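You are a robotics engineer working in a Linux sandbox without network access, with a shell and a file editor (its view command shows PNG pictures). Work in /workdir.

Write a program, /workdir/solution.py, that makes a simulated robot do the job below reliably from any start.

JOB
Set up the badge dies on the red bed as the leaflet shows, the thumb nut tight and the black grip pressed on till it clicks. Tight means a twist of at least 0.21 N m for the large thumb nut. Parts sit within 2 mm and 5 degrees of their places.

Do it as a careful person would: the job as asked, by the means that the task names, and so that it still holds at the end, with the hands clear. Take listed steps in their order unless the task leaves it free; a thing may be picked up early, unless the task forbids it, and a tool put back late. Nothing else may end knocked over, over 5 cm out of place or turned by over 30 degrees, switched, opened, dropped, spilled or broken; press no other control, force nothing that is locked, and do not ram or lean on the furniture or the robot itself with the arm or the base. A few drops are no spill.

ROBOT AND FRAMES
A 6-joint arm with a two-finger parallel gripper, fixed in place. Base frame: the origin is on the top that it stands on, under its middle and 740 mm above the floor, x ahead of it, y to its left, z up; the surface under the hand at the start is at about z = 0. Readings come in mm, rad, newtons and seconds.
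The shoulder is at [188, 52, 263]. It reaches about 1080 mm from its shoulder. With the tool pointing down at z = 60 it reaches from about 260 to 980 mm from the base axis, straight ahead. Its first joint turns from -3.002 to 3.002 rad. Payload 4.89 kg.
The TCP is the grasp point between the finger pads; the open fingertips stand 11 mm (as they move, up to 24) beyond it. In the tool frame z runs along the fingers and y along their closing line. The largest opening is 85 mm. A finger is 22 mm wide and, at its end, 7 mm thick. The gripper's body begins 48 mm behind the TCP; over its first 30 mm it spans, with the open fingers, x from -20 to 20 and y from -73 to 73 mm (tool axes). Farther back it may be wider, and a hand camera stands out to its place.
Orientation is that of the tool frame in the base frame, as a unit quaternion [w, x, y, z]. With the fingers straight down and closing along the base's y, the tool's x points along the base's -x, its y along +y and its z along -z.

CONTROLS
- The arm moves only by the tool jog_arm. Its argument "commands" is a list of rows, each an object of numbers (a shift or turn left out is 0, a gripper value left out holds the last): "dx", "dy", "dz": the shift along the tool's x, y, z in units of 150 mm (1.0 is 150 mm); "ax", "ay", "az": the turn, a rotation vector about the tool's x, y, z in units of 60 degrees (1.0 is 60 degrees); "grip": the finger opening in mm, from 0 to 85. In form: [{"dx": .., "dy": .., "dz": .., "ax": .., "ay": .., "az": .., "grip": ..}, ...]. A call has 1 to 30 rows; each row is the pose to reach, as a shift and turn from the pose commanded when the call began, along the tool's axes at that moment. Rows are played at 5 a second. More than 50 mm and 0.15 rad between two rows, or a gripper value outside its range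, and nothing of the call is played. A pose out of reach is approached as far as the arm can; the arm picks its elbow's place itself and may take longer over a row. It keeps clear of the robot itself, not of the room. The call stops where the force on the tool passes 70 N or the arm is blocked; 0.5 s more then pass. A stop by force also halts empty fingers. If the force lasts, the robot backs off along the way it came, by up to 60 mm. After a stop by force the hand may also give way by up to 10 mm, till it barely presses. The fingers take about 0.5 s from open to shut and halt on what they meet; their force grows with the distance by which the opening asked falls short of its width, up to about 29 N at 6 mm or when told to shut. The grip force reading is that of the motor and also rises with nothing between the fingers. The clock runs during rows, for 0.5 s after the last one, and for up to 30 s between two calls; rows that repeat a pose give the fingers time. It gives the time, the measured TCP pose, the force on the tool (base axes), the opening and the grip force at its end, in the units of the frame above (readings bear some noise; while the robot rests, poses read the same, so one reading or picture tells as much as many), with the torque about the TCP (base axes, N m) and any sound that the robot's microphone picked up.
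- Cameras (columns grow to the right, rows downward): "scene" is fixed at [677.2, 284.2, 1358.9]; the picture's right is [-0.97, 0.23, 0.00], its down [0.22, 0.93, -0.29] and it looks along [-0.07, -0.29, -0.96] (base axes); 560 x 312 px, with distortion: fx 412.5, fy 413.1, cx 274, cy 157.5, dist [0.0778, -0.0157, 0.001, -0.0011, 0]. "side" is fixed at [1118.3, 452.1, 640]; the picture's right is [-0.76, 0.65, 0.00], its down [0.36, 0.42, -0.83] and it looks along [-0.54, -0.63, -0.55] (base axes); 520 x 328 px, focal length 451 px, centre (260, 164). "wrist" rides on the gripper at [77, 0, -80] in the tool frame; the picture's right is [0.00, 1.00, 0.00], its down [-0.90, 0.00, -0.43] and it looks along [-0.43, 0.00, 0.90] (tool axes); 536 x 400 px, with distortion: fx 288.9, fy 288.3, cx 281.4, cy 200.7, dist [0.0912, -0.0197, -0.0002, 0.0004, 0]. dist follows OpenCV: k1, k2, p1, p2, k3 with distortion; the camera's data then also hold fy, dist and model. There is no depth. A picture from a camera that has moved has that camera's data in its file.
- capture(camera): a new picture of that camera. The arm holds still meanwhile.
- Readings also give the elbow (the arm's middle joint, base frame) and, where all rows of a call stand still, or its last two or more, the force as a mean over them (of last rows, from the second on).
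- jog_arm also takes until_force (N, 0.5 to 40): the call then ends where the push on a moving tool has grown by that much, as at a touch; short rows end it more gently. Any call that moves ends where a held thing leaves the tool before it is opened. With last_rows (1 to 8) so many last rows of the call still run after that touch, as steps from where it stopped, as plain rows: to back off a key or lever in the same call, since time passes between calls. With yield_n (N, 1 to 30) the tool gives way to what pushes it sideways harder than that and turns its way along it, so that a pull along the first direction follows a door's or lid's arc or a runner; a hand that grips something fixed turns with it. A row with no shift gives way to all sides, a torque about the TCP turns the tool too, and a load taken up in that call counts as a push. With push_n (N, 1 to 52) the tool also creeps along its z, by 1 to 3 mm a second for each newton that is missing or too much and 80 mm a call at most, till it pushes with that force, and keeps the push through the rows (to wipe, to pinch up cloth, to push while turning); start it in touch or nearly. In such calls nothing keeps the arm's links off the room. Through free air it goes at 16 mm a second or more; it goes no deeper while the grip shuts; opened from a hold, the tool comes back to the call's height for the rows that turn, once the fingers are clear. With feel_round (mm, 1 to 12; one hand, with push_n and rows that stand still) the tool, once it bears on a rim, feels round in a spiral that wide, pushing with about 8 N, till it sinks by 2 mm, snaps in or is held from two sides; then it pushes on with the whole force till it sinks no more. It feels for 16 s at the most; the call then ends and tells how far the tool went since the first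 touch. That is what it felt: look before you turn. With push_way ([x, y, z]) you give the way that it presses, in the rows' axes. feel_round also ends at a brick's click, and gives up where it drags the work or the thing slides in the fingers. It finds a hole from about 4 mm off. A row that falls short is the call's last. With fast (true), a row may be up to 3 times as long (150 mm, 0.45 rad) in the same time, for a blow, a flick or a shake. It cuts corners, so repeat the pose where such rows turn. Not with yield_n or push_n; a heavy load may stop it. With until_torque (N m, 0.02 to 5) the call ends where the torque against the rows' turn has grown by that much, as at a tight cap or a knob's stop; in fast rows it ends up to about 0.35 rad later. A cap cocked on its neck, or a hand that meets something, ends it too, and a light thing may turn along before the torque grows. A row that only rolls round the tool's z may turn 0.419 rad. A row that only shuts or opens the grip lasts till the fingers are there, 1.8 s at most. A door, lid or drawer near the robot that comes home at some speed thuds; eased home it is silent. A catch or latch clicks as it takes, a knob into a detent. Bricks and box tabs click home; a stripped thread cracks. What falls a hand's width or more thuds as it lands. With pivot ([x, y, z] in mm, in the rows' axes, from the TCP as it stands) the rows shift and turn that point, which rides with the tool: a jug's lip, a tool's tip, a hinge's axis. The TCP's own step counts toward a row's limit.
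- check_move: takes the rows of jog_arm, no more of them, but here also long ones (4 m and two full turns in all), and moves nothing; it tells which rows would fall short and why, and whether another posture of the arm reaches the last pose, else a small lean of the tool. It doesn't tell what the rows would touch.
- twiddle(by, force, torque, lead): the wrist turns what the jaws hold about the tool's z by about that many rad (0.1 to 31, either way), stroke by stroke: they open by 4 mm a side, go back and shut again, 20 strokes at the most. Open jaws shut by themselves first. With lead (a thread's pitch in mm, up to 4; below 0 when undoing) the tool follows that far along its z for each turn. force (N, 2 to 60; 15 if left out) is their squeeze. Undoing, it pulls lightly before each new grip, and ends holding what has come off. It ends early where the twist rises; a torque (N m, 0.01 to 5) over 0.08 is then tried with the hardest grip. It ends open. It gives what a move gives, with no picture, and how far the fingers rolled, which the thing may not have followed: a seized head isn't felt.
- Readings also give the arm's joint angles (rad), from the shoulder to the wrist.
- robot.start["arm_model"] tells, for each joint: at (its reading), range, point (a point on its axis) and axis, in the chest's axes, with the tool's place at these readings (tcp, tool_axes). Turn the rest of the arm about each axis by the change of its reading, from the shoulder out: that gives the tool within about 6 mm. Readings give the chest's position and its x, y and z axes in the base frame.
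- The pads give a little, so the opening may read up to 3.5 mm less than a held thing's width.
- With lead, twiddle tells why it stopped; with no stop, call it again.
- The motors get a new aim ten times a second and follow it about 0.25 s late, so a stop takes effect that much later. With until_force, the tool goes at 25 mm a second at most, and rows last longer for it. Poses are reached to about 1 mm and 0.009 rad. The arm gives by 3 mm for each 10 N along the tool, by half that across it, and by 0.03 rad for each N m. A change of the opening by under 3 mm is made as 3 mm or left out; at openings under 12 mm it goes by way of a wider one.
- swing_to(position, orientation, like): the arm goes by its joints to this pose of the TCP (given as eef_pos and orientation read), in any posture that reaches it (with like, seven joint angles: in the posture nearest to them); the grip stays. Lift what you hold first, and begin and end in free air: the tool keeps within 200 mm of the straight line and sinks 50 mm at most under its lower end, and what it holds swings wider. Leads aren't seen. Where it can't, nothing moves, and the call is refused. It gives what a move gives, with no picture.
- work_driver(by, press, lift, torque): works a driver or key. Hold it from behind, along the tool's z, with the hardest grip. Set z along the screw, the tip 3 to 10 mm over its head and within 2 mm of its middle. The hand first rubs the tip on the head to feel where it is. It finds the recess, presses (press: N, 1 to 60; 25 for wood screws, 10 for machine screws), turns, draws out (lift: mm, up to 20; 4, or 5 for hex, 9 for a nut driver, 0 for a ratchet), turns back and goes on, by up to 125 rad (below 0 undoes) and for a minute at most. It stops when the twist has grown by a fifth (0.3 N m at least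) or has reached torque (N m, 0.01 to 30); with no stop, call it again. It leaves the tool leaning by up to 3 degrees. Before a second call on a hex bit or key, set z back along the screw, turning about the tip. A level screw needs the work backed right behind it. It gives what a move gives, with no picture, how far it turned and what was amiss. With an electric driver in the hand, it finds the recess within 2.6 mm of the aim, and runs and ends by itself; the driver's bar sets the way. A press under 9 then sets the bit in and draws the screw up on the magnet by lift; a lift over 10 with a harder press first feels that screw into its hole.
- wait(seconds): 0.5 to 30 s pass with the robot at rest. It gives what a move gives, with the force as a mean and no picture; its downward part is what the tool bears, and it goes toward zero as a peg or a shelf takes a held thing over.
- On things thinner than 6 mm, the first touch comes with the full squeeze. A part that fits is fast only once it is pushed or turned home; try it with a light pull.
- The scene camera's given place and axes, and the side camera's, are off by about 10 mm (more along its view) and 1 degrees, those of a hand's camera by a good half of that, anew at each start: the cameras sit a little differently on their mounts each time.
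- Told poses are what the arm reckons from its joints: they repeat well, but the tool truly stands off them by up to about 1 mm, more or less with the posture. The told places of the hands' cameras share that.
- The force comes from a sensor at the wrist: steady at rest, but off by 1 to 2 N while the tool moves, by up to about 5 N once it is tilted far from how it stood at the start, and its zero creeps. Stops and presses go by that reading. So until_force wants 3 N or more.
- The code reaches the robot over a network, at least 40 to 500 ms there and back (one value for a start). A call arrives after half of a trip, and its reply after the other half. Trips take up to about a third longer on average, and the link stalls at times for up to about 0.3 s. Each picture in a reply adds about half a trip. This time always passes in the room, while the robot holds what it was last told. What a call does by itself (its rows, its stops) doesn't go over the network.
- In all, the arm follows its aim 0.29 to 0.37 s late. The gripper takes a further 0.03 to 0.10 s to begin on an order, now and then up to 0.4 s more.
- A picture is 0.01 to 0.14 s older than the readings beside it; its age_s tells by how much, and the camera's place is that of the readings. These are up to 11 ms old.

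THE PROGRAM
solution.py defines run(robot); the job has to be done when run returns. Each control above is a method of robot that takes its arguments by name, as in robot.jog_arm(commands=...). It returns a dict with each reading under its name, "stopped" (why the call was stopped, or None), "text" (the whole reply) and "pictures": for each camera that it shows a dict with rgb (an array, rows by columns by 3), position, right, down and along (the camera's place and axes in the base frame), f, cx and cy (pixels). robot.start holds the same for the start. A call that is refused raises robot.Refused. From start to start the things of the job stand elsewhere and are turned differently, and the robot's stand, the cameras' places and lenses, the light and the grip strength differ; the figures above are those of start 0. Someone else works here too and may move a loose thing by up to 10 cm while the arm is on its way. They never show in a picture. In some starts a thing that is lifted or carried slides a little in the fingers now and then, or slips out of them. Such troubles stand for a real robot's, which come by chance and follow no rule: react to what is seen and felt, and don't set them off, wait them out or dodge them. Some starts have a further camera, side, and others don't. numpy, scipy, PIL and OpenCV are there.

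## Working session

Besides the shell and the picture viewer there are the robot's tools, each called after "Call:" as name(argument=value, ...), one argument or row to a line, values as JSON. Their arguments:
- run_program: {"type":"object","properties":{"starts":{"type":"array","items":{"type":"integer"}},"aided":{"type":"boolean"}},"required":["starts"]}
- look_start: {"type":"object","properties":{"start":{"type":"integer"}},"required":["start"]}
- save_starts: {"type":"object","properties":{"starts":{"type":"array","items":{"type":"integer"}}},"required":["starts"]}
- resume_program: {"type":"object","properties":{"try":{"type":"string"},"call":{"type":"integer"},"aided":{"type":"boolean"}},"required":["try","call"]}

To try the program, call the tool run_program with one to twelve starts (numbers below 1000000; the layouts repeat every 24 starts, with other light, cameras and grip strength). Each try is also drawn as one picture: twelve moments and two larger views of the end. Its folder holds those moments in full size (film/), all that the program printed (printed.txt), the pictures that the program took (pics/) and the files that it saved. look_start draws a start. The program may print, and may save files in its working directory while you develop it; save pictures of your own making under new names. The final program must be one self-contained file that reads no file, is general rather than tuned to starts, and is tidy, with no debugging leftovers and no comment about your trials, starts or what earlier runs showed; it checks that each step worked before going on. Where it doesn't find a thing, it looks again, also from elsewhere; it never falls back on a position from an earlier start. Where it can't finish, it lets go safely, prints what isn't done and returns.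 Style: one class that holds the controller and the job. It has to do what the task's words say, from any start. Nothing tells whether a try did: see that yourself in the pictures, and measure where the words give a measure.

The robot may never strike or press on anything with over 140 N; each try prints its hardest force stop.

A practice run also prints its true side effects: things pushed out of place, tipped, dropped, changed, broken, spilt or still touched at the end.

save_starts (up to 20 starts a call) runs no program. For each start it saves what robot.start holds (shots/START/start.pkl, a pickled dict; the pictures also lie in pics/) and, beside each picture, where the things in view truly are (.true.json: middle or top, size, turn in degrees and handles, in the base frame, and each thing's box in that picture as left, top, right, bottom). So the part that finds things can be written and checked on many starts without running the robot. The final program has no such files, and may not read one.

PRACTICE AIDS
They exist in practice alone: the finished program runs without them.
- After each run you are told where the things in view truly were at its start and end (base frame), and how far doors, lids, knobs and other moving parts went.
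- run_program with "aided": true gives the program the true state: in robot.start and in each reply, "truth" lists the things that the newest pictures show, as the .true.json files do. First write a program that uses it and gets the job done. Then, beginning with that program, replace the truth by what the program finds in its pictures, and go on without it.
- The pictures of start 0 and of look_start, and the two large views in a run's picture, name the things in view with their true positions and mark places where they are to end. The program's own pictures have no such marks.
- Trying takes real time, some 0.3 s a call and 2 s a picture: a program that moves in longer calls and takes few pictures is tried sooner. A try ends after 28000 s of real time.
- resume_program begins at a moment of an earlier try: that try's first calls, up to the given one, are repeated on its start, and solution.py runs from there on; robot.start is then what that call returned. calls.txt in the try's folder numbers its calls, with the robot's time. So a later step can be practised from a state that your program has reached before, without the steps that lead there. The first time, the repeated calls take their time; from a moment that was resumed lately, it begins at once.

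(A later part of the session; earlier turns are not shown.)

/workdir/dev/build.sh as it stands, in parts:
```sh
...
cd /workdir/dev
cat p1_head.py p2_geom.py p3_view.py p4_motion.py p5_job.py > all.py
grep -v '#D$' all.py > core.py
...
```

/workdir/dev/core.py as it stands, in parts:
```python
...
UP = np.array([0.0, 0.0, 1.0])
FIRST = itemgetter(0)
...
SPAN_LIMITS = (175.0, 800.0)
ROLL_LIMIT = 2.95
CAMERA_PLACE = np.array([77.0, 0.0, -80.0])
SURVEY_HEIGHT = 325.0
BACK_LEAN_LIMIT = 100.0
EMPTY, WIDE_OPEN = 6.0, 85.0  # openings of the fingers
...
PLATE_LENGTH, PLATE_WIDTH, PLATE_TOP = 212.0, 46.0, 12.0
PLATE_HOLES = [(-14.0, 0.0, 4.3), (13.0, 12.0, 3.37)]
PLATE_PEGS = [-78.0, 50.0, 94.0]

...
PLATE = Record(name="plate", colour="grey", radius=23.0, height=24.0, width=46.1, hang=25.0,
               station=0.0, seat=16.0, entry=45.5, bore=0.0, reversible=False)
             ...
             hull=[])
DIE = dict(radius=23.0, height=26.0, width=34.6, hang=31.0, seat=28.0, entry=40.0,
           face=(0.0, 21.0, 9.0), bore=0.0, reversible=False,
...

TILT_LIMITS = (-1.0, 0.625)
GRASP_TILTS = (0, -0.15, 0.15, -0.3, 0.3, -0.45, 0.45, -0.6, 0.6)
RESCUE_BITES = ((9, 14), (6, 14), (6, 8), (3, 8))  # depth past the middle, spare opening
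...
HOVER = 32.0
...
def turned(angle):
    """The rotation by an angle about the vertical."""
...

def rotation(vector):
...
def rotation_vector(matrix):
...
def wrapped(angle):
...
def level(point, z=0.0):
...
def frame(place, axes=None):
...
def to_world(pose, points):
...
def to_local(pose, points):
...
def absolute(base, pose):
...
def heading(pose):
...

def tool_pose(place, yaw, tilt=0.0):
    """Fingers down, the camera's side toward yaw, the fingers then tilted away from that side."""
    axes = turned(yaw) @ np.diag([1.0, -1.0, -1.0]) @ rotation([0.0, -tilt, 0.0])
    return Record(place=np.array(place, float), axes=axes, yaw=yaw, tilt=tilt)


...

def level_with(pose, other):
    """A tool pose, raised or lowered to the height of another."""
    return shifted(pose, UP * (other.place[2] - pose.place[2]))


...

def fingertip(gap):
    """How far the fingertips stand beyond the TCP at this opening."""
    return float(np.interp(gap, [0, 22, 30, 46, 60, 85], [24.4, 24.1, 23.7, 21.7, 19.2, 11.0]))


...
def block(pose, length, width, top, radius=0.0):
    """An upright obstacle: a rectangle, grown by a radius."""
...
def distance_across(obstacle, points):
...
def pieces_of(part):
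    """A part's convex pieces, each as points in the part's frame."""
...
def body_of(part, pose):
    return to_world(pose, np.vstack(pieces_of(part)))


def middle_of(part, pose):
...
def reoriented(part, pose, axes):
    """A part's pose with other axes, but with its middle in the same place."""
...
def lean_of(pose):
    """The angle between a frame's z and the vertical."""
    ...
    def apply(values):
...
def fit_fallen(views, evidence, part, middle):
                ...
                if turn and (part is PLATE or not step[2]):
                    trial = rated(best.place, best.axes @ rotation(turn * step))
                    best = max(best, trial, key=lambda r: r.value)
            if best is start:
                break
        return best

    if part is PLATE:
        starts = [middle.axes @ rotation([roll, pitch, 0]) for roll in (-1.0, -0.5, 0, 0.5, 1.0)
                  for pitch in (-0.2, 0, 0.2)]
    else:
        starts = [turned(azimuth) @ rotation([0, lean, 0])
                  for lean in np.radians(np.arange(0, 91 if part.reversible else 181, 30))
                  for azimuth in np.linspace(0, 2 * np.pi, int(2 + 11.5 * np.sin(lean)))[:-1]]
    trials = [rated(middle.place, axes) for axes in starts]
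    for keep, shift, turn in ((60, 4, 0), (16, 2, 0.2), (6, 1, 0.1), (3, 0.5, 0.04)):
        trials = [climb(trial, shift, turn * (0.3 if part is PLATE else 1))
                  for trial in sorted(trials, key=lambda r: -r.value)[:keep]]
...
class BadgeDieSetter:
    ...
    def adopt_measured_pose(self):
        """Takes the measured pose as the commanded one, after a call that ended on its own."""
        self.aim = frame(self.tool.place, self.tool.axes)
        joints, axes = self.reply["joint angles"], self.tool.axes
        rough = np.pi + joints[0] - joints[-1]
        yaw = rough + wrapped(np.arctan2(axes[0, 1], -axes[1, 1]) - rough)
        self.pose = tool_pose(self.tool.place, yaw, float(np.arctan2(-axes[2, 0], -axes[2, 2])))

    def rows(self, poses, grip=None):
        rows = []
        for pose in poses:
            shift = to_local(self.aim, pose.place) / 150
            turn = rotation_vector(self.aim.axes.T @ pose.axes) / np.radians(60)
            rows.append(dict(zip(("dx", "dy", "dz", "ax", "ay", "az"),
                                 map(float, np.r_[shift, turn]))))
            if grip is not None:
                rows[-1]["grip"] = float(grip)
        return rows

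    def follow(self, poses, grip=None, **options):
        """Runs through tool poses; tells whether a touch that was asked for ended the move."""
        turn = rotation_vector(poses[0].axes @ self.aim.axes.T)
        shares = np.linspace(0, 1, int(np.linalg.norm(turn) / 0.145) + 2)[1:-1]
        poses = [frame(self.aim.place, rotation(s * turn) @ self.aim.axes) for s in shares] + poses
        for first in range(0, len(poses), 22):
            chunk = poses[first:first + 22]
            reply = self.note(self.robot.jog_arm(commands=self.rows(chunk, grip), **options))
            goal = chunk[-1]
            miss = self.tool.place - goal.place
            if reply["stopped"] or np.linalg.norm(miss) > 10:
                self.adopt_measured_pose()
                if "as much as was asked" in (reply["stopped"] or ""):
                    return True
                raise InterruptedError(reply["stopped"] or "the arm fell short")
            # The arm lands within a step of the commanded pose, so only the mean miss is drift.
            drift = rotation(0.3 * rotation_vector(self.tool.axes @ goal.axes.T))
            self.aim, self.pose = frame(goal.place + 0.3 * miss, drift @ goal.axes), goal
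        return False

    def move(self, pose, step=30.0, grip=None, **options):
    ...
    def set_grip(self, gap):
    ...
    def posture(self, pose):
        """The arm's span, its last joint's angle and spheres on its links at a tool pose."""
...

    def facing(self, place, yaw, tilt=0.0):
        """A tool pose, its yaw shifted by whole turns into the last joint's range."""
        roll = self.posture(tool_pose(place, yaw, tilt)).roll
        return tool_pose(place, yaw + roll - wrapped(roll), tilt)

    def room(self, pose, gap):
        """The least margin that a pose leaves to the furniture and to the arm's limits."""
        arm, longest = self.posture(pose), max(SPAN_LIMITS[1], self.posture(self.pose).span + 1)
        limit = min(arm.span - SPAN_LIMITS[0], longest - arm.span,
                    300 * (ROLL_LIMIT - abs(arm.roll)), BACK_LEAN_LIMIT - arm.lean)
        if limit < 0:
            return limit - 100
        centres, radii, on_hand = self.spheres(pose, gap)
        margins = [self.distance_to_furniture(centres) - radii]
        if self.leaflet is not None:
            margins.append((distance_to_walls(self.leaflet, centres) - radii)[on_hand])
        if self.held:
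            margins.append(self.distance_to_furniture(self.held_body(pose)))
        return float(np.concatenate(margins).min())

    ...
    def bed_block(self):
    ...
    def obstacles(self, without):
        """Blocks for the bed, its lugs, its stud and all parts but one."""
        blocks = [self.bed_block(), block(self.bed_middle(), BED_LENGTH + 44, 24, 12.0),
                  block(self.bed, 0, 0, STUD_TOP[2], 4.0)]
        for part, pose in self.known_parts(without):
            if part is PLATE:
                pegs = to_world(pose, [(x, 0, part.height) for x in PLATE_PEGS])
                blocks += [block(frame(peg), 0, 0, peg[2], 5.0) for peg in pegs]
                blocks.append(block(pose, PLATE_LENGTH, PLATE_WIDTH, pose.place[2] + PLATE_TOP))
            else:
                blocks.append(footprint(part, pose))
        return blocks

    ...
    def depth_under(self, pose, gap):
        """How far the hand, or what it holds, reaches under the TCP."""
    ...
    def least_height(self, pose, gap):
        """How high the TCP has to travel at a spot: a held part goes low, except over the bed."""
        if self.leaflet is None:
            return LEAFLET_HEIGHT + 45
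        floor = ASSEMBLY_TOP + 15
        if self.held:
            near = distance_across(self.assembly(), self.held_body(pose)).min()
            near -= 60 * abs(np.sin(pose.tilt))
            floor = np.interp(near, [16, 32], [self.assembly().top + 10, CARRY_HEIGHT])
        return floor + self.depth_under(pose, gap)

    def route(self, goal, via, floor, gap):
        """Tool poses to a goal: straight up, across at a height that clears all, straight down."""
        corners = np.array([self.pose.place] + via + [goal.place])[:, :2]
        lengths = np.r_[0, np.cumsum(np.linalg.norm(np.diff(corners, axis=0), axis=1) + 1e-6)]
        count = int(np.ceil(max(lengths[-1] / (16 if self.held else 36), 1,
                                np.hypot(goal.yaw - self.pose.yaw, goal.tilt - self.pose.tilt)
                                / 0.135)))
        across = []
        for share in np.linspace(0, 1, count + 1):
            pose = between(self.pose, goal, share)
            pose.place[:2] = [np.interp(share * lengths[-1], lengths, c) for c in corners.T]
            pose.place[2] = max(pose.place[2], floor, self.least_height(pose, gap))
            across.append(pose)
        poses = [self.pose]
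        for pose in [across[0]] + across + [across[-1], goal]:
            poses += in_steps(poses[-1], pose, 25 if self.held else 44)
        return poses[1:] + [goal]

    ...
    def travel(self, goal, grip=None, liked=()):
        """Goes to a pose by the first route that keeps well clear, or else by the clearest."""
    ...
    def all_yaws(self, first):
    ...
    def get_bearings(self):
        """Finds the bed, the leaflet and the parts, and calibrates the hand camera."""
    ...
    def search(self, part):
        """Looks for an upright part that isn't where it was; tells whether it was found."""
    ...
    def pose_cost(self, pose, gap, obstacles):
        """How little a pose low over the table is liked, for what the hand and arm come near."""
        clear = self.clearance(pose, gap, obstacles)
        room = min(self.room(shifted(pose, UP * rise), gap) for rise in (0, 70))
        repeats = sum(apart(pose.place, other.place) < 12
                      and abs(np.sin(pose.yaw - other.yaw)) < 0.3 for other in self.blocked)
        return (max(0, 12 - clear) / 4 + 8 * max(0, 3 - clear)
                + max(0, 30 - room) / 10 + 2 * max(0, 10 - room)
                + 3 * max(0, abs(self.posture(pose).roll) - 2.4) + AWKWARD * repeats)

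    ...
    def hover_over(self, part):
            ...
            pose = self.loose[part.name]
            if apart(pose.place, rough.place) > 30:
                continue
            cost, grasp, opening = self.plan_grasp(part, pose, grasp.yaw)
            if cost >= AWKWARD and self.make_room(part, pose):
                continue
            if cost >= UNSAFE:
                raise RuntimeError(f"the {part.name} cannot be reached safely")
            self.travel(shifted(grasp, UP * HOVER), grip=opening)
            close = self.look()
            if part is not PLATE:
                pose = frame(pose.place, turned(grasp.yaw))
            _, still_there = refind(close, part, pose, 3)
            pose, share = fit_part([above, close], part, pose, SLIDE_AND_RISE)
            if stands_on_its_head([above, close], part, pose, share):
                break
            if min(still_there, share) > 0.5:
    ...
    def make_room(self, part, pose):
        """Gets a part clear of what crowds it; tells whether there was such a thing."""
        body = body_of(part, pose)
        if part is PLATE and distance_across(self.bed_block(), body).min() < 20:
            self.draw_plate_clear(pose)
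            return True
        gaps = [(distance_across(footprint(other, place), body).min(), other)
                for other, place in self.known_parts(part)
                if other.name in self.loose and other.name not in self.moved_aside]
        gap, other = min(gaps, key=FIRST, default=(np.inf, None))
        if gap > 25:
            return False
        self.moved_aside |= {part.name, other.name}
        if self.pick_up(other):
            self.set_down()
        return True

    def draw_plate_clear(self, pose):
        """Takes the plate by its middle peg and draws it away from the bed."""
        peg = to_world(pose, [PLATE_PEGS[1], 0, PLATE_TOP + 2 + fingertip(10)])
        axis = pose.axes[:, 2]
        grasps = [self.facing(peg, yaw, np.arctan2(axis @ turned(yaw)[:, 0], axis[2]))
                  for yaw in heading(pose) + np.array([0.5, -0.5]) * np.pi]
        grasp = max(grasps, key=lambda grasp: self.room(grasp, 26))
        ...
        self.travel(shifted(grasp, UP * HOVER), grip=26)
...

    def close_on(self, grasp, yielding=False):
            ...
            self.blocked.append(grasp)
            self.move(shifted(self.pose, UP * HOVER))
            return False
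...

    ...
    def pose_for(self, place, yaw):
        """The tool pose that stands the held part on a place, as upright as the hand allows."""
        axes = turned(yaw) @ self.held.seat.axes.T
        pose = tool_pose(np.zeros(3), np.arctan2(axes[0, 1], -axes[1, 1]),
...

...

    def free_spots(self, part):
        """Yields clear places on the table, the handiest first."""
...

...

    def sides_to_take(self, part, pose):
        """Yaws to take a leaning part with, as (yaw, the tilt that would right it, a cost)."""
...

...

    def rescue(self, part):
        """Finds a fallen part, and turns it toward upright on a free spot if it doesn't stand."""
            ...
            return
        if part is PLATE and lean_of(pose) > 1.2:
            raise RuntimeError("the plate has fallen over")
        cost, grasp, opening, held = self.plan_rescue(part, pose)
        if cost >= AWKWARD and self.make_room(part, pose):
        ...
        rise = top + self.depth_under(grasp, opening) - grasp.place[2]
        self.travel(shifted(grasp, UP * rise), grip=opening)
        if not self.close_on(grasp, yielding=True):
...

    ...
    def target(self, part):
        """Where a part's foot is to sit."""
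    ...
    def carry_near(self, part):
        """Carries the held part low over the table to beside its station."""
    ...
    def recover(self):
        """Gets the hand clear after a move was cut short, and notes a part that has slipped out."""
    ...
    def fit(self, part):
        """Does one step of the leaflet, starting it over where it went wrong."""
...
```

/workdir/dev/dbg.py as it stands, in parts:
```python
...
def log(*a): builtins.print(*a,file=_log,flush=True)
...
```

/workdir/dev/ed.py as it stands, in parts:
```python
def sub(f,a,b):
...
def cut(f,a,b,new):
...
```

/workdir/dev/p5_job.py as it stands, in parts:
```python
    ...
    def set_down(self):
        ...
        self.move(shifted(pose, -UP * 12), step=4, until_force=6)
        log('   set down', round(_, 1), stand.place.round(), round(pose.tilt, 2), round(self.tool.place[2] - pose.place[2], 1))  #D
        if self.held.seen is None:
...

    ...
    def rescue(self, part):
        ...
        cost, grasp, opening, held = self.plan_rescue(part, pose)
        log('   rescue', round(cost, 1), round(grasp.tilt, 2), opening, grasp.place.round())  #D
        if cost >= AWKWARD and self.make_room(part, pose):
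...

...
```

View /workdir/dev/a.png

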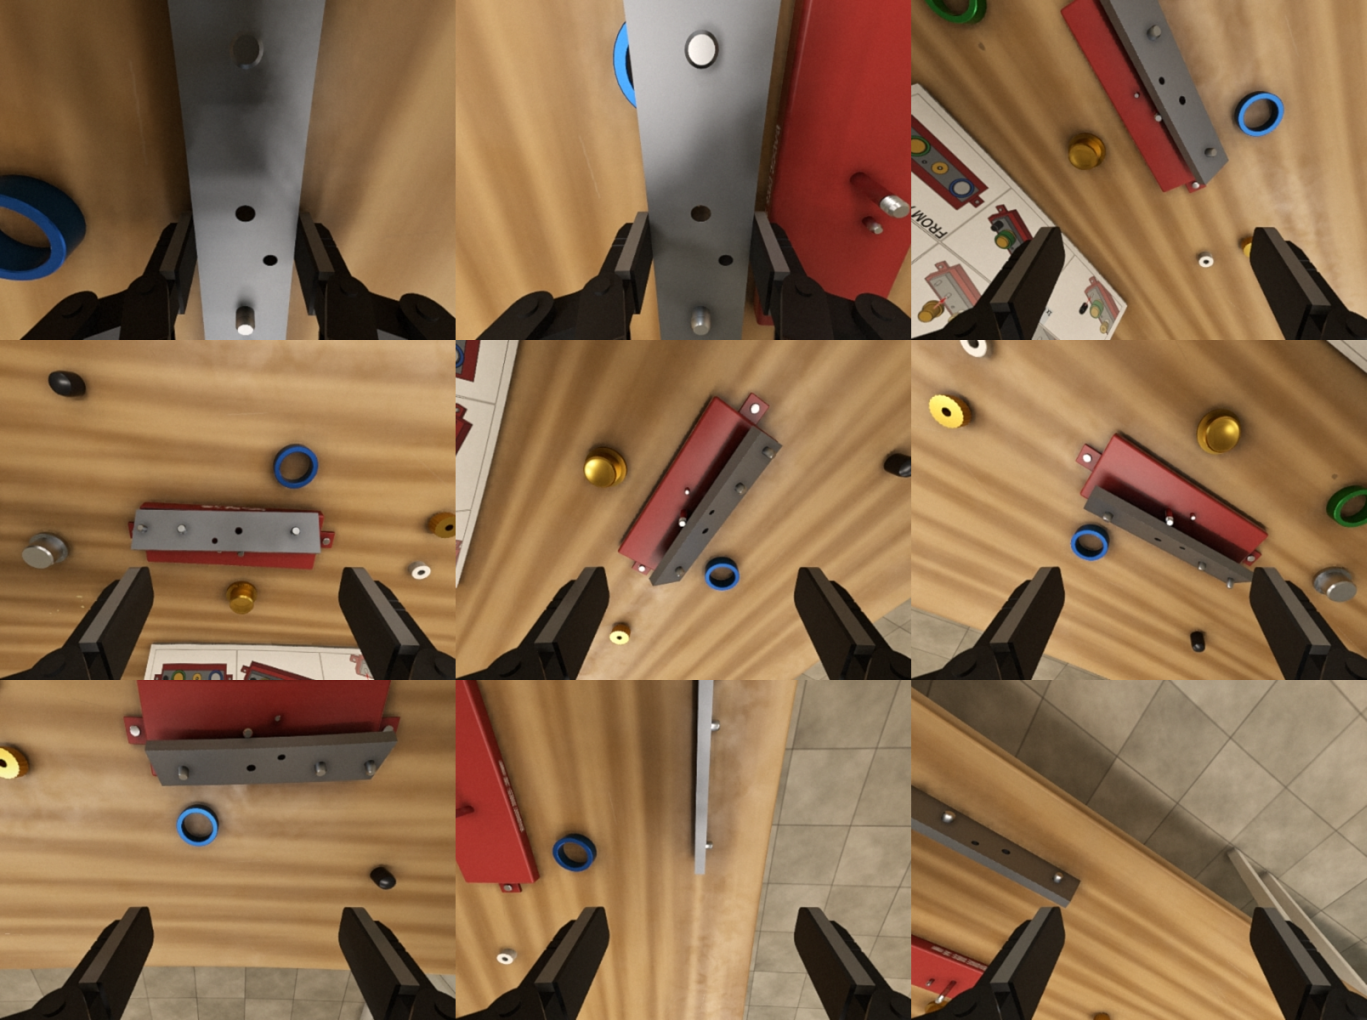

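```bash
cd /workdir/dev; python3 - <<'E'
L=[l.split() for l in open('/workdir/runs/033_start1007/calls.txt')]
t=0;s=''
for n,tt,_,k in [l[:4] for l in L]:
    d=float(tt)-t;t=float(tt)
    s+= f'|{n}| ' if k=='capture' else (f'{d:.1f} ' if k=='jog_arm' else f'{k} ')
print(s)
E
cat ../runs/033_start1007/printed.txt | head
```

```text
1.9 3.8 |3| 5.2 1.9 |6| 5.2 1.8 |9| 3.6 |11| 5.5 |13| 3.6 |15| 3.6 |17| 3.6 |19| 3.2 |21| 6.9 |23| 3.1 |25| 1.2 2.3 1.9 |29| 3.3 |31| 1.3 1.7 3.0 1.1 1.7 1.9 |38| 2.2 |40| 3.9 |42| 2.6 |44| 1.1 2.2 2.1 |48| 5.2 |50| 1.4 1.7 2.4 1.0 1.5 1.9 |57| 2.1 |59| 3.6 |61| 3.0 |63| 1.2 2.1 1.1 1.1 1.0 1.9 |70| 5.1 1.3 |73| 1.3 1.7 1.3 twiddle twiddle 1.1 1.3 2.8 |82| 2.2 |84| 2.4 |86| 2.2 |88| 3.7 |90| 3.1 |92| 1.1 2.2 1.0 1.1 1.1 1.1 1.9 1.2 |101| 0.7 1.1 3.4 3.0 1.0 1.7 2.6 |109| 2.6 |111| 1.1 2.2 2.1 |115| 5.1 2.3 |118| 1.4 1.6 2.0 1.3 1.5 2.0 |125| 2.2 |127| 4.3 |129| 4.5 |131| 1.2 2.1 1.9 |135| 5.1 3.3 |138| 1.3 1.7 2.0 1.1 1.5 2.2 |145| 2.2 |147| 3.7 |149| 2.4 |151| 1.2 2.1 1.9 |155| 3.9 |157| 1.5 1.7 2.4 1.1 1.4 2.1 |164| 2.1 |166| 3.3 |168| 2.3 |170| 1.1 2.2 1.9 |174| 3.0 |176| 1.6 1.7 2.4 1.1 1.4 2.1 |183| 2.1 |185| 3.2 |187| 2.3 |189| 1.1 2.2 1.9 |193| 3.8 |195| 1.4 1.6 1.9 1.1 1.3 1.8 |202| 2.2 |204| 2.0 
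```

```bash
cd /workdir; cat > solution.py <<'E'
def run(robot):
    def p(r): print({k:r[k] for k in ('eef_pos','orientation','contact_force','ft_torque','finger_gap','joint angles')}, r.get('stopped'))
    p(robot.start)
    for g in (45,41,37,33,29,20,0):
        p(robot.jog_arm(commands=[{'grip':g}]))
    p(robot.wait(seconds=1))
E
```

```text
(no output)
```

Call:
resume_program(
  try="033_start1007",
  call=98,
)

```text
start 1007: the program ran to its end; ended at 296 s after 8 calls; force stops 0; side effects: die flat is still touched; picture: runs/035_start1007/film.png
truly, at the start (base frame, mm): die plate middle [673.0, -249.0, 12.0], turned -145.0 degrees; nylon collar middle [808.0, -188.0, 6.0], turned 3.0 degrees; flat die middle [173.0, -290.0, 13.0], turned -148.0 degrees; blue die ring middle [708.0, 41.0, 8.0], turned -72.0 degrees; cupped die middle [942.0, -107.0, 13.0], turned 99.0 degrees; green die ring middle [455.0, -310.0, 8.0], turned 85.0 degrees; large thumb nut middle [865.0, -299.0, 8.0], turned 171.0 degrees; plate grip middle [333.0, -289.0, 13.0], turned -58.0 degrees; leaflet middle [599.0, -492.0, 133.0], turned -175.0 degrees; bead tube middle [36.0, -484.0, 37.0], turned 170.0 degrees
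truly, at the end (base frame, mm): die plate middle [555.0, -181.0, 28.0], turned -173.0 degrees; nylon collar middle [569.0, -180.0, 34.0], turned 3.0 degrees; flat die middle [173.0, -289.0, 13.0], turned -149.0 degrees; blue die ring middle [708.0, 41.0, 8.0], turned -72.0 degrees; cupped die middle [942.0, -107.0, 13.0], turned 99.0 degrees; green die ring middle [455.0, -310.0, 8.0], turned 85.0 degrees; large thumb nut middle [569.0, -180.0, 47.0], turned 130.0 degrees; plate grip middle [333.0, -289.0, 13.0], turned -58.0 degrees; bead tube middle [36.0, -484.0, 37.0], turned 170.0 degrees; paint bottle middle [23.0, -606.0, 47.0], turned -147.0 degrees
{'eef_pos': [173.3, -289.2, 31.6], 'orientation': [0.0, -0.313, 0.95, -0.001], 'contact_force': [0.2, 0.1, 0.2], 'ft_torque': [-0.01, 0.02, -0.01], 'finger_gap': 50.0, 'joint angles': [-1.644, 0.34, 0.0, 2.705, 3.046, 1.569, -2.281]} None
{'eef_pos': [173.3, -289.2, 31.6], 'orientation': [0.0, -0.313, 0.95, -0.001], 'contact_force': [0.4, 0.3, 0.2], 'ft_torque': [-0.05, 0.04, 0.0], 'finger_gap': 44.8, 'joint angles': [-1.644, 0.34, 0.0, 2.705, 3.046, 1.569, -2.281]} None
{'eef_pos': [173.3, -289.2, 31.5], 'orientation': [0.0, -0.313, 0.95, -0.001], 'contact_force': [0.4, 0.1, 0.1], 'ft_torque': [-0.02, 0.04, -0.01], 'finger_gap': 40.9, 'joint angles': [-1.644, 0.34, 0.0, 2.705, 3.046, 1.569, -2.281]} None
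{'eef_pos': [173.3, -289.2, 31.5], 'orientation': [0.0, -0.313, 0.95, -0.001], 'contact_force': [0.5, 0.0, 0.1], 'ft_torque': [0.0, 0.07, 0.0], 'finger_gap': 36.8, 'joint angles': [-1.644, 0.34, 0.0, 2.705, 3.046, 1.569, -2.281]} None
{'eef_pos': [173.3, -289.2, 31.1], 'orientation': [0.0, -0.313, 0.95, -0.001], 'contact_force': [0.9, 1.4, 5.7], 'ft_torque': [0.04, 0.11, 0.03], 'finger_gap': 34.6, 'joint angles': [-1.644, 0.342, 0.0, 2.705, 3.049, 1.569, -2.281]} None
{'eef_pos': [173.5, -289.0, 30.8], 'orientation': [0.001, -0.313, 0.95, -0.001], 'contact_force': [0.3, 0.0, 0.0], 'ft_torque': [0.0, 0.02, -0.01], 'finger_gap': 34.6, 'joint angles': [-1.644, 0.344, 0.0, 2.704, 3.047, 1.569, -2.281]} None
{'eef_pos': [173.5, -289.2, 30.7], 'orientation': [0.0, -0.313, 0.95, -0.001], 'contact_force': [0.6, 0.2, 0.0], 'ft_torque': [-0.06, 0.08, 0.0], 'finger_gap': 34.6, 'joint angles': [-1.646, 0.346, 0.0, 2.705, 3.051, 1.569, -2.283]} None
{'eef_pos': [173.5, -289.2, 30.5], 'orientation': [0.001, -0.313, 0.95, -0.001], 'contact_force': [0.3, -0.3, -0.4], 'ft_torque': [0.0, 0.04, 0.0], 'finger_gap': 34.6, 'joint angles': [-1.644, 0.346, 0.0, 2.704, 3.051, 1.569, -2.281]} None
{'eef_pos': [173.5, -289.2, 30.5], 'orientation': [0.0, -0.313, 0.95, -0.001], 'contact_force': [0.3, 0.9, 0.7], 'ft_torque': [0.06, 0.07, -0.01], 'finger_gap': 34.6, 'joint angles': [-1.644, 0.346, 0.0, 2.704, 3.051, 1.569, -2.281]} None
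```

```bash
cd /workdir; cat > solution.py <<'E'
def run(robot):
    def p(r): print({k:r[k] for k in ('eef_pos','contact_force','finger_gap')}, (r.get('stopped') or '')[:80])
    p(robot.start)
    p(robot.wait(seconds=1))
    p(robot.jog_arm(commands=[{'grip':0}]))
    p(robot.wait(seconds=1))
    p(robot.jog_arm(commands=[{'dz':-2/150}]))
    p(robot.jog_arm(commands=[{'dz':-20/150}]))
E
```

```text
(no output)
```

Call:
resume_program(
  try="033_start1007",
  call=99,
)

```text
start 1007: the program ran to its end; ended at 294 s after 5 calls; force stops 3, the hardest at 91 N; side effects: die flat is still touched; picture: runs/036_start1007/film.png
truly, at the start (base frame, mm): die plate middle [673.0, -249.0, 12.0], turned -145.0 degrees; nylon collar middle [808.0, -188.0, 6.0], turned 3.0 degrees; flat die middle [173.0, -290.0, 13.0], turned -148.0 degrees; blue die ring middle [708.0, 41.0, 8.0], turned -72.0 degrees; cupped die middle [942.0, -107.0, 13.0], turned 99.0 degrees; green die ring middle [455.0, -310.0, 8.0], turned 85.0 degrees; large thumb nut middle [865.0, -299.0, 8.0], turned 171.0 degrees; plate grip middle [333.0, -289.0, 13.0], turned -58.0 degrees; leaflet middle [599.0, -492.0, 133.0], turned -175.0 degrees; bead tube middle [36.0, -484.0, 37.0], turned 170.0 degrees
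truly, at the end (base frame, mm): die plate middle [555.0, -181.0, 28.0], turned -173.0 degrees; flat die middle [173.0, -289.0, 35.0], turned -149.0 degrees; blue die ring middle [708.0, 41.0, 8.0], turned -72.0 degrees; cupped die middle [942.0, -107.0, 13.0], turned 99.0 degrees; green die ring middle [455.0, -310.0, 8.0], turned 85.0 degrees; large thumb nut middle [569.0, -180.0, 47.0], turned 130.0 degrees; plate grip middle [333.0, -289.0, 13.0], turned -58.0 degrees; bead tube middle [36.0, -484.0, 37.0], turned 170.0 degrees; paint bottle middle [23.0, -606.0, 47.0], turned -147.0 degrees
{'eef_pos': [173.5, -289.6, 32.0], 'contact_force': [0.2, -0.1, 0.6], 'finger_gap': 34.6} stopped in row 5: the force on the tool passed its limit at 91 N (the readings a
{'eef_pos': [173.4, -289.4, 32.0], 'contact_force': [0.3, 0.4, -0.2], 'finger_gap': 34.6} the force on the tool passed its limit at 70 N (the readings are from after the 
{'eef_pos': [173.5, -289.7, 31.9], 'contact_force': [1.4, -1.9, 1.3], 'finger_gap': 34.6} 
{'eef_pos': [173.4, -289.5, 32.8], 'contact_force': [0.7, 0.8, -0.1], 'finger_gap': 34.6} the force on the tool passed its limit at 70 N (the readings are from after the 
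{'eef_pos': [173.6, -289.3, 33.3], 'contact_force': [0.5, 0.2, -2.3], 'finger_gap': 34.6} 
{'eef_pos': [173.5, -289.0, 54.0], 'contact_force': [0.3, 0.3, -3.1], 'finger_gap': 34.6}
```

```bash
cd /workdir; for r in 020_start8 022_start49 022_start56; do grep -B5 "passed its limit" runs/$r/log.txt | grep -E "^[a-z]|passed" | cut -c1-170; done; cat > solution.py <<'E'
import re, numpy as np
from scipy.spatial.transform import Rotation as R
def run(robot):
    last=[robot.start]; home=np.array(robot.start['eef_pos']); q=robot.start['orientation']; R0=R.from_quat(q[1:]+q[:1])
    def call(f,**k):
        r=f(**k); last[0]=r; m=re.search(r'limit at (\d+)',r.get('stopped') or '')
        return m.group(1) if m else '.'
    def goto(z):
        for _ in range(2):
            r=last[0]; d=R0.inv().apply(np.r_[home[:2],z]-r['eef_pos'])/150
            q=r['orientation']; a=(R.from_quat(q[1:]+q[:1]).inv()*R0).as_rotvec()/1.047
            call(robot.jog_arm,commands=[dict(dx=d[0],dy=d[1],dz=d[2],ax=a[0],ay=a[1],az=a[2],grip=50)])
    for z in (31,32,35,38):
        out=[]
        for i in range(14):
            call(robot.jog_arm,commands=[{'grip':50}]); goto(z)
            a=call(robot.jog_arm,commands=[{'grip':g} for g in (46,42,38,34,30,0)])
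            f=last[0]['contact_force'][2]
            b=call(robot.wait,seconds=2)
            out.append(f'{a}/{b}({f:.0f})')
        print(z,' '.join(out))
    call(robot.jog_arm,commands=[{'grip':50}])
E
```

```text
   [69] jog_arm [] stopped in row 1: the force on the tool passed its limit at 106 N (the readings are from after the stop) [464.3, -112.6, 36.1] 0.0
flat die
   [140] jog_arm [] stopped in row 1: the force on the tool passed its limit at 70 N (the readings are from after the stop) [246.1, -286.0, 31.4] 34.7
flat die
   [91] jog_arm [] stopped in row 1: the force on the tool passed its limit at 70 N (the readings are from after the stop) [296.3, -195.5, 33.6] 34.4
```

Call:
resume_program(
  try="033_start1007",
  call=98,
)

```text
start 1007: the program ran to its end; ended at 697 s after 281 calls; force stops 11, the hardest at 77 N; side effects: none; picture: runs/037_start1007/film.png
truly, at the start (base frame, mm): die plate middle [673.0, -249.0, 12.0], turned -145.0 degrees; nylon collar middle [808.0, -188.0, 6.0], turned 3.0 degrees; flat die middle [173.0, -290.0, 13.0], turned -148.0 degrees; blue die ring middle [708.0, 41.0, 8.0], turned -72.0 degrees; cupped die middle [942.0, -107.0, 13.0], turned 99.0 degrees; green die ring middle [455.0, -310.0, 8.0], turned 85.0 degrees; large thumb nut middle [865.0, -299.0, 8.0], turned 171.0 degrees; plate grip middle [333.0, -289.0, 13.0], turned -58.0 degrees; leaflet middle [599.0, -492.0, 133.0], turned -175.0 degrees; bead tube middle [36.0, -484.0, 37.0], turned 170.0 degrees
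truly, at the end (base frame, mm): die plate middle [555.0, -181.0, 28.0], turned -173.0 degrees; flat die middle [176.0, -287.0, 13.0], turned -153.0 degrees; blue die ring middle [708.0, 41.0, 8.0], turned -72.0 degrees; cupped die middle [942.0, -107.0, 13.0], turned 99.0 degrees; green die ring middle [455.0, -310.0, 8.0], turned 85.0 degrees; large thumb nut middle [569.0, -180.0, 47.0], turned 130.0 degrees; plate grip middle [333.0, -289.0, 13.0], turned -58.0 degrees; bead tube middle [36.0, -484.0, 37.0], turned 170.0 degrees; paint bottle middle [23.0, -606.0, 47.0], turned -147.0 degrees
31 ./.(0) ./.(-0) ./70(-0) ./.(5) ./.(-0) ./.(6) ./.(-0) ./77(0) ./.(0) ./.(8) ./.(-0) ./.(1) ./.(13) ./.(-0)
32 ./.(-1) ./.(0) ./70(-0) ./.(-0) ./70(0) ./70(-0) ./.(5) ./.(-0) ./70(1) ./.(-0) ./70(0) ./.(0) 70/74(-0) ./70(0)
35 ./.(-0) ./.(-0) ./.(4) ./.(-0) ./.(8) ./.(-0) ./.(-0) ./.(-0) ./.(-0) ./.(-0) ./.(-0) ./.(-0) ./.(-0) ./.(0)
38 ./.(-0) ./.(-1) ./.(-0) ./.(-1) ./.(-0) ./.(-0) ./.(1) ./.(1) ./.(-0) ./.(-1) ./.(-0) ./.(0) ./.(1) ./.(1)
```

```bash
cd /workdir; sed -i 's/for z in (31,32,35,38)/for z in (33,34,35,36,37)/; s/range(14)/range(16)/; s/out.append(f.{a}\/{b}({f:.0f}).)/out.append(a+"\/"+b)/' solution.py; grep -n "out.append" solution.py
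```

```text
20:            out.append(a+"/"+b)
```

Call:
resume_program(
  try="033_start1007",
  call=98,
)

```text
start 1007: the program ran to its end; ended at 888 s after 401 calls; force stops 2, the hardest at 70 N; side effects: none; picture: runs/038_start1007/film.png
truly, at the start (base frame, mm): die plate middle [673.0, -249.0, 12.0], turned -145.0 degrees; nylon collar middle [808.0, -188.0, 6.0], turned 3.0 degrees; flat die middle [173.0, -290.0, 13.0], turned -148.0 degrees; blue die ring middle [708.0, 41.0, 8.0], turned -72.0 degrees; cupped die middle [942.0, -107.0, 13.0], turned 99.0 degrees; green die ring middle [455.0, -310.0, 8.0], turned 85.0 degrees; large thumb nut middle [865.0, -299.0, 8.0], turned 171.0 degrees; plate grip middle [333.0, -289.0, 13.0], turned -58.0 degrees; leaflet middle [599.0, -492.0, 133.0], turned -175.0 degrees; bead tube middle [36.0, -484.0, 37.0], turned 170.0 degrees
truly, at the end (base frame, mm): die plate middle [555.0, -181.0, 28.0], turned -173.0 degrees; flat die middle [178.0, -285.0, 13.0], turned -153.0 degrees; blue die ring middle [708.0, 41.0, 8.0], turned -72.0 degrees; cupped die middle [942.0, -107.0, 13.0], turned 99.0 degrees; green die ring middle [455.0, -310.0, 8.0], turned 85.0 degrees; large thumb nut middle [569.0, -180.0, 47.0], turned 130.0 degrees; plate grip middle [333.0, -289.0, 13.0], turned -58.0 degrees; bead tube middle [36.0, -484.0, 37.0], turned 170.0 degrees; paint bottle middle [23.0, -606.0, 47.0], turned -147.0 degrees
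33 ./. ./. ./. ./. ./. ./. ./. ./. ./70 ./. ./. ./. ./. ./70 ./. ./.
34 ./. ./. ./. ./. ./. ./. ./. ./. ./. ./. ./. ./. ./. ./. ./. ./.
35 ./. ./. ./. ./. ./. ./. ./. ./. ./. ./. ./. ./. ./. ./. ./. ./.
36 ./. ./. ./. ./. ./. ./. ./. ./. ./. ./. ./. ./. ./. ./. ./. ./.
37 ./. ./. ./. ./. ./. ./. ./. ./. ./. ./. ./. ./. ./. ./. ./. ./.
```

```bash
cd /workdir/dev; cat > e.py <<'E'
from ed import *
f='p1_head.py'
sub(f,'width=34.6, hang=31.0','width=34.6, hang=36.0')
sub(f,'FIRST = ','FINGERS_DOWN = np.diag([1.0, -1.0, -1.0])\nFIRST = ')
sub(f,'TILT_LIMITS = (-1.0, 0.625)\n','TILT_LIMITS, BANK_LIMITS = (-1.0, 0.625), (-0.6, 0.6)\n')
sub(f,'PLATE_PEGS = [-78.0, 50.0, 94.0]','PEG_TIPS = [(-78.0, 0.0, 24.0), (50.0, 0.0, 24.0), (94.0, 0.0, 24.0)]')
f='p2_geom.py'
cut(f,'def tool_pose(','def fingertip(','''def tool_pose(place, yaw, tilt=0.0, bank=0.0):
    """Fingers down, the camera's side toward yaw; then banked sideways and tilted off that side."""
    axes = turned(yaw) @ rotation([bank, 0.0, 0.0]) @ rotation([0.0, tilt, 0.0]) @ FINGERS_DOWN
    return Record(place=np.array(place, float), axes=axes, yaw=yaw, tilt=tilt, bank=bank)


def angles_of(pose):
    return np.array([pose.yaw, pose.tilt, pose.bank])


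def shifted(pose, shift):
    return tool_pose(pose.place + shift, *angles_of(pose))


def level_with(pose, other):
    """A tool pose, raised or lowered to the height of another."""
    return shifted(pose, UP * (other.place[2] - pose.place[2]))


def between(a, b, share):
    return tool_pose(a.place + (b.place - a.place) * share,
                     *(angles_of(a) + (angles_of(b) - angles_of(a)) * share))


def rows_to_turn(a, b):
    """How many rows the hand needs to turn from one tool pose to another."""
    turn = np.linalg.norm(angles_of(b) - angles_of(a))
    return turn * (1 + max(abs(a.bank), abs(b.bank)) / 2) / TURN_PER_ROW


def in_steps(a, b, step):
    """Evenly spaced tool poses after a, up to and with b."""
    count = int(np.ceil(max(np.linalg.norm(b.place - a.place) / step, rows_to_turn(a, b), 1)))
    return [between(a, b, (i + 1) / count) for i in range(count)]


''')
sub('p1_head.py','ROLL_LIMIT = 2.95\n','ROLL_LIMIT = 2.95\nTURN_PER_ROW = 0.135\n')
sub(f,'''    return to_world(pose, np.vstack(pieces_of(part)))
''','''    return to_world(pose, np.vstack(pieces_of(part) + (PEG_TIPS if part is PLATE else [])))
''')
sub('p3_view.py','''        starts = [middle.axes @ rotation([roll, pitch, 0]) for roll in (-1.0, -0.5, 0, 0.5, 1.0)
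                  for pitch in (-0.2, 0, 0.2)]''','''        starts = [middle.axes @ rotation([0, pitch, 0]) @ rotation([roll, 0, 0])
                  for roll in np.radians(np.arange(-60, 91, 30)) for pitch in (-0.2, 0, 0.2)]''')
f='p4_motion.py'
cut(f,'        joints, axes = self.reply["joint angles"]','    def rows(','''        yaw, bank, tilt = Rotation.from_matrix(self.tool.axes @ FINGERS_DOWN).as_euler("ZXY")
        joints = self.reply["joint angles"]
        rough = np.pi + joints[0] - joints[-1]
        self.pose = tool_pose(self.tool.place, rough + wrapped(yaw - rough), tilt, bank)

''')
cut(f,'        turn = rotation_vector(poses[0].axes','        for first in range','')
cut(f,'    def facing(','    def room(','''    def facing(self, place, yaw, tilt=0.0, bank=0.0):
        """A tool pose, its yaw shifted by whole turns into the last joint's range."""
        roll = self.posture(tool_pose(place, yaw, tilt, bank)).roll
        return tool_pose(place, yaw + roll - wrapped(roll), tilt, bank)

''')
cut(f,'        count = int(np.ceil(max(lengths[-1]','        across = []','''        step = 16 if self.held else 36
        count = int(np.ceil(max(lengths[-1] / step, rows_to_turn(self.pose, goal), 1)))
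''')
sub(f,'''                pegs = to_world(pose, [(x, 0, part.height) for x in PLATE_PEGS])
                blocks += [block(frame(peg), 0, 0, peg[2], 5.0) for peg in pegs]
''','''                blocks += [block(frame(tip), 0, 0, tip[2], 5.0) for tip in to_world(pose, PEG_TIPS)]
''')
sub(f,'near -= 60 * abs(np.sin(pose.tilt))','near -= 60 * np.hypot(*pose.axes[:2, 2])')
f='p5_job.py'
sub(f,'peg = to_world(pose, [PLATE_PEGS[1], 0, PLATE_TOP + 2 + fingertip(10)])','peg = to_world(pose, level(PEG_TIPS[1], PLATE_TOP + 2 + fingertip(10)))')
sub(f,'''        if part is PLATE and distance_across(self.bed_block(), body).min() < 20:
''','''        by_the_bed = distance_across(self.bed_block(), body).min() < 20
        if part is PLATE and by_the_bed and lean_of(pose) < 0.7:
''')
cut(f,'        axes = turned(yaw) @ self.held.seat.axes.T','    def free_spots','''        attitude = Rotation.from_matrix(turned(yaw) @ self.held.seat.axes.T @ FINGERS_DOWN)
        if self.held.part is PLATE:
            yaw, tilt, bank = attitude.as_euler("ZYX")
        else:
            yaw, bank, tilt = attitude.as_euler("ZXY")
        angles = yaw, np.clip(tilt, *TILT_LIMITS), np.clip(bank, *BANK_LIMITS)
        foot = absolute(tool_pose(np.zeros(3), *angles), self.held.seat)
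        lowest = body_of(self.held.part, foot)[:, 2].min()
        return self.facing(place - level(foot.place, lowest), *angles)

    def let_go(self, height):
        """Opens the fingers and draws them back till they are clear of a height."""
        self.set_grip(min(self.gap + 14, WIDE_OPEN))
        self.held = None
        rise = height + self.depth_under(self.pose, self.gap) - self.pose.place[2]
        way = tool_pose(UP, self.pose.yaw, bank=self.pose.bank).axes[:, 2]
        self.move(shifted(self.pose, way / way[2] * max(rise, 5)), step=15)

''')
cut(f,'    def sides_to_take(','    def rescue(self','''    def holds_on_round_part(self, part, pose):
        """Yields ways to take a leaning part across its lean, so that a tilt can right it."""
        lean = lean_of(pose)
        if 0.2 < lean < 2.85:
            azimuth = np.arctan2(pose.axes[1, 2], pose.axes[0, 2])
            sides = [(azimuth + turn + skew, lean if turn else -lean, skew)
                     for turn in (0, np.pi) for skew in (0, -0.2, 0.2, -0.4, 0.4)]
        else:
            sides = [(yaw, 0.0 if lean < 1 else 3.0, 0.0) for yaw in self.all_yaws(self.work_yaw)]
        for (yaw, needed, skew), tilt in itertools.product(sides, np.linspace(*TILT_LIMITS, 14)):
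            lean_left = abs(tilt + needed - np.clip(tilt + needed, *TILT_LIMITS))
            avoidable = max(0, lean_left - 0.15) - max(0, abs(needed) - 1.65)
            yield Record(pinch=tool_pose(middle_of(part, pose), yaw, tilt), width=2 * part.radius,
                         axes=turned(yaw) @ rotation([0, -needed, 0]),
                         cost=8 * abs(skew) + abs(tilt) + 20 * avoidable)

    def holds_on_plate(self, pose):
        """Yields ways to take a leaning plate: by its long edges, or high up by its faces."""
        for turn, quarters in itertools.product((0, np.pi), (0, 1, -1, 2)):
            axes = pose.axes @ turned(turn) @ rotation([quarters * np.pi / 2, 0, 0])
            yaw, tilt, square = Rotation.from_matrix(axes).as_euler("ZYX")
            width, up = (PLATE_TOP + 10, 11) if quarters % 2 else (PLATE_WIDTH, 0)
            banks = [bank for bank in np.linspace(*BANK_LIMITS, 9) if abs(bank - square) < 0.55]
            for bank, along in itertools.product(banks, (0, 12, -12, 22, -22)):
                place = middle_of(PLATE, pose) + axes @ [along, 0, up]
                yield Record(pinch=tool_pose(place, yaw, tilt, bank), width=width,
                             axes=rotation((bank - square) * axes[:, 0]) @ pose.axes,
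                             cost=4 * quarters ** 2 + 10 * abs(bank - square) + abs(along) / 8)

    def plan_rescue(self, part, pose):
        """The best grasp of a leaning part: (cost, pose, opening, the part's pose once held)."""
        obstacles, options = self.obstacles(part), []
        holds = self.holds_on_plate(pose) if part is PLATE else self.holds_on_round_part(part, pose)
        for hold, (depth, spare) in itertools.product(holds, RESCUE_BITES):
            pinch, opening = hold.pinch, hold.width + spare
            lowest = pinch.place[2] - abs(pinch.axes[2]) @ [11, opening / 2 + 7, depth]
            lift = max(0, 2 - lowest)
            place = to_world(pinch, UP * (depth - fingertip(hold.width))) + UP * lift
            grasp = self.facing(place, *angles_of(pinch))
            cost = (hold.cost + (9 - depth + lift) / 2 + (14 - spare) / 6
                    + self.pose_cost(grasp, opening, obstacles))
            options.append((cost, grasp, opening, reoriented(part, pose, hold.axes)))
        return min(options, key=FIRST)

''')
sub(f,'''        if part is PLATE and lean_of(pose) > 1.2:
            raise RuntimeError("the plate has fallen over")
''','')
sub(f,"round(grasp.tilt, 2), opening, grasp.place.round())","round(grasp.tilt, 2), round(grasp.bank, 2), opening, grasp.place.round())")
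sub(f,"round(pose.tilt, 2), round(self.tool","round(pose.tilt, 2), round(pose.bank, 2), round(self.tool")
# approach and retreat run along the bank
sub('p2_geom.py','def level_with(pose, other):\n    """A tool pose, raised or lowered to the height of another."""\n    return shifted(pose, UP * (other.place[2] - pose.place[2]))','''def raised(pose, rise):
    """A tool pose drawn back by a height: straight up, or along the fingers' faces if it banks."""
    way = tool_pose(UP, pose.yaw, bank=pose.bank).axes[:, 2] if abs(pose.bank) > 0.1 else UP
    return shifted(pose, way / way[2] * rise)


def level_with(pose, other):
    """A tool pose, raised or lowered to the height of another."""
    return raised(pose, other.place[2] - pose.place[2])''')
sub(f,'''        way = tool_pose(UP, self.pose.yaw, bank=self.pose.bank).axes[:, 2]
        self.move(shifted(self.pose, way / way[2] * max(rise, 5)), step=15)
''','''        self.move(raised(self.pose, max(rise, 5)), step=15)
''')
sub(f,'self.travel(shifted(grasp, UP * rise), grip=opening)','self.travel(raised(grasp, rise), grip=opening)')
s=open(f).read()
s=s.replace('shifted(self.pose, UP * HOVER)','raised(self.pose, HOVER)').replace('shifted(grasp, UP * HOVER)','raised(grasp, HOVER)').replace('self.room(shifted(pose, UP * rise), gap)','self.room(raised(pose, rise), gap)')
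open(f,'w').write(s)
E
python3 e.py; cat > drop4.py <<'E'
class Dropper(BadgeDieSetter):
    def put_in_place(s, part):
        if not s.left or abs(s.pose.tilt)>0.05: return super().put_in_place(part)
        s.left-=1; t=s.target(part)
        home=s.pose_for(t.place,heading(t)); side=np.sign(to_local(s.bed,s.pose.place)[1])
        off=s.rng.uniform(2,32)
        s.carry_near(part); over=shifted(home,UP*(part.entry+7-part.seat)+side*off*s.bed.axes[:,1])
        s.move(level_with(s.pose,over)); s.move(over,step=16)
        log('   DROP',round(off))
        s.set_grip(s.gap+14); s.fallen[part.name]=frame(level(s.tool.place)); s.held=None
        s.recover(); return True
    def run(s):
        s.get_bearings(); s.left=4; s.rng=np.random.default_rng(int(abs(s.bed.place[0]*100)))
        while not s.fitted: s.fit(PLATE)
        log('DONE')
JOB=Dropper
E
./build.sh drop4.py; python3 lint.py; awk 'length>100 {print NR": "$0}' core.py
```

```text
unused ['__init__']
kw unused set()
```

Call:
run_program(
  starts=[94,73,74,76],
  aided=true,
)

```text
start 94: the program ran to its end; ended at 1000 s after 404 calls; force stops 0; side effects: none; picture: runs/039_start94/film.png
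truly, at the start (base frame, mm): die plate middle [601.0, -43.0, 12.0], turned 8.0 degrees; nylon collar middle [796.0, -282.0, 6.0], turned -57.0 degrees; flat die middle [301.0, -275.0, 13.0], turned 140.0 degrees; blue die ring middle [611.0, -145.0, 8.0], turned -114.0 degrees; cupped die middle [561.0, -346.0, 13.0], turned 128.0 degrees; green die ring middle [376.0, -365.0, 8.0], turned -60.0 degrees; large thumb nut middle [799.0, -210.0, 8.0], turned 155.0 degrees; plate grip middle [380.0, -77.0, 13.0], turned 106.0 degrees; leaflet middle [630.0, -549.0, 133.0], turned -177.0 degrees
truly, at the end (base frame, mm): die plate middle [540.0, -243.0, 28.0], turned 180.0 degrees; nylon collar middle [796.0, -282.0, 6.0], turned -57.0 degrees; flat die middle [301.0, -275.0, 13.0], turned 140.0 degrees; blue die ring middle [636.0, 91.0, 8.0], turned -15.0 degrees; cupped die middle [561.0, -346.0, 13.0], turned 128.0 degrees; green die ring middle [376.0, -365.0, 8.0], turned -60.0 degrees; large thumb nut middle [799.0, -210.0, 8.0], turned 155.0 degrees; plate grip middle [380.0, -77.0, 13.0], turned 106.0 degrees; leaflet middle [630.0, -549.0, 133.0], turned -177.0 degrees

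start 73: the program ran to its end; ended at 561 s after 226 calls; force stops 0; side effects: none; picture: runs/039_start73/film.png
truly, at the start (base frame, mm): die plate middle [519.0, -380.0, 12.0], turned -15.0 degrees; nylon collar middle [806.0, -172.0, 6.0], turned 33.0 degrees; flat die middle [246.0, -287.0, 13.0], turned 112.0 degrees; blue die ring middle [714.0, -388.0, 8.0], turned 83.0 degrees; cupped die middle [914.0, -231.0, 13.0], turned 115.0 degrees; green die ring middle [324.0, -287.0, 8.0], turned -6.0 degrees; large thumb nut middle [803.0, -92.0, 8.0], turned 171.0 degrees; plate grip middle [250.0, -352.0, 13.0], turned 37.0 degrees; leaflet middle [427.0, -567.0, 133.0], turned 176.0 degrees
truly, at the end (base frame, mm): die plate middle [538.0, -262.0, 28.0], turned 177.0 degrees; nylon collar middle [806.0, -172.0, 6.0], turned 33.0 degrees; flat die middle [246.0, -287.0, 13.0], turned 112.0 degrees; blue die ring middle [714.0, -388.0, 8.0], turned 83.0 degrees; cupped die middle [914.0, -231.0, 13.0], turned 115.0 degrees; green die ring middle [324.0, -287.0, 8.0], turned -6.0 degrees; large thumb nut middle [803.0, -92.0, 8.0], turned 171.0 degrees; plate grip middle [250.0, -352.0, 13.0], turned 37.0 degrees; leaflet middle [427.0, -567.0, 133.0], turned 176.0 degrees

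start 74: the program ran to its end; ended at 1166 s after 487 calls; force stops 0; side effects: none; picture: runs/039_start74/film.png
truly, at the start (base frame, mm): die plate middle [456.0, -323.0, 12.0], turned 164.0 degrees; nylon collar middle [880.0, -224.0, 6.0], turned -169.0 degrees; flat die middle [234.0, -240.0, 13.0], turned 118.0 degrees; blue die ring middle [706.0, -286.0, 8.0], turned -104.0 degrees; cupped die middle [704.0, -160.0, 13.0], turned 30.0 degrees; green die ring middle [268.0, -337.0, 8.0], turned 75.0 degrees; large thumb nut middle [773.0, -364.0, 8.0], turned -72.0 degrees; plate grip middle [342.0, -126.0, 13.0], turned 164.0 degrees; leaflet middle [470.0, -511.0, 133.0], turned -180.0 degrees
truly, at the end (base frame, mm): die plate middle [548.0, -98.0, 11.0], turned 178.0 degrees; nylon collar middle [880.0, -224.0, 6.0], turned -169.0 degrees; flat die middle [234.0, -240.0, 13.0], turned 118.0 degrees; blue die ring middle [706.0, -286.0, 8.0], turned -104.0 degrees; cupped die middle [704.0, -160.0, 13.0], turned 30.0 degrees; green die ring middle [268.0, -337.0, 8.0], turned 75.0 degrees; large thumb nut middle [773.0, -364.0, 8.0], turned -72.0 degrees; plate grip middle [342.0, -126.0, 13.0], turned 164.0 degrees
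FAILED the plate could not be fitted

start 76: the program ran to its end; ended at 481 s after 225 calls; force stops 0; side effects: none; picture: runs/039_start76/film.png
truly, at the start (base frame, mm): die plate middle [483.0, -293.0, 12.0], turned 156.0 degrees; nylon collar middle [754.0, -100.0, 6.0], turned 83.0 degrees; flat die middle [307.0, -296.0, 13.0], turned 78.0 degrees; blue die ring middle [959.0, -245.0, 8.0], turned -154.0 degrees; cupped die middle [790.0, -193.0, 13.0], turned 84.0 degrees; green die ring middle [488.0, -28.0, 8.0], turned 43.0 degrees; large thumb nut middle [893.0, -120.0, 8.0], turned 27.0 degrees; plate grip middle [200.0, -270.0, 13.0], turned -58.0 degrees; leaflet middle [565.0, -483.0, 133.0], turned -175.0 degrees
truly, at the end (base frame, mm): die plate middle [547.0, -174.0, 28.0], turned -179.0 degrees; nylon collar middle [754.0, -100.0, 6.0], turned 83.0 degrees; flat die middle [307.0, -296.0, 13.0], turned 78.0 degrees; blue die ring middle [959.0, -245.0, 8.0], turned -154.0 degrees; cupped die middle [790.0, -193.0, 13.0], turned 84.0 degrees; green die ring middle [488.0, -28.0, 8.0], turned 43.0 degrees; large thumb nut middle [893.0, -120.0, 8.0], turned 27.0 degrees; plate grip middle [200.0, -270.0, 13.0], turned -58.0 degrees; leaflet middle [565.0, -483.0, 133.0], turned -175.0 degrees
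```

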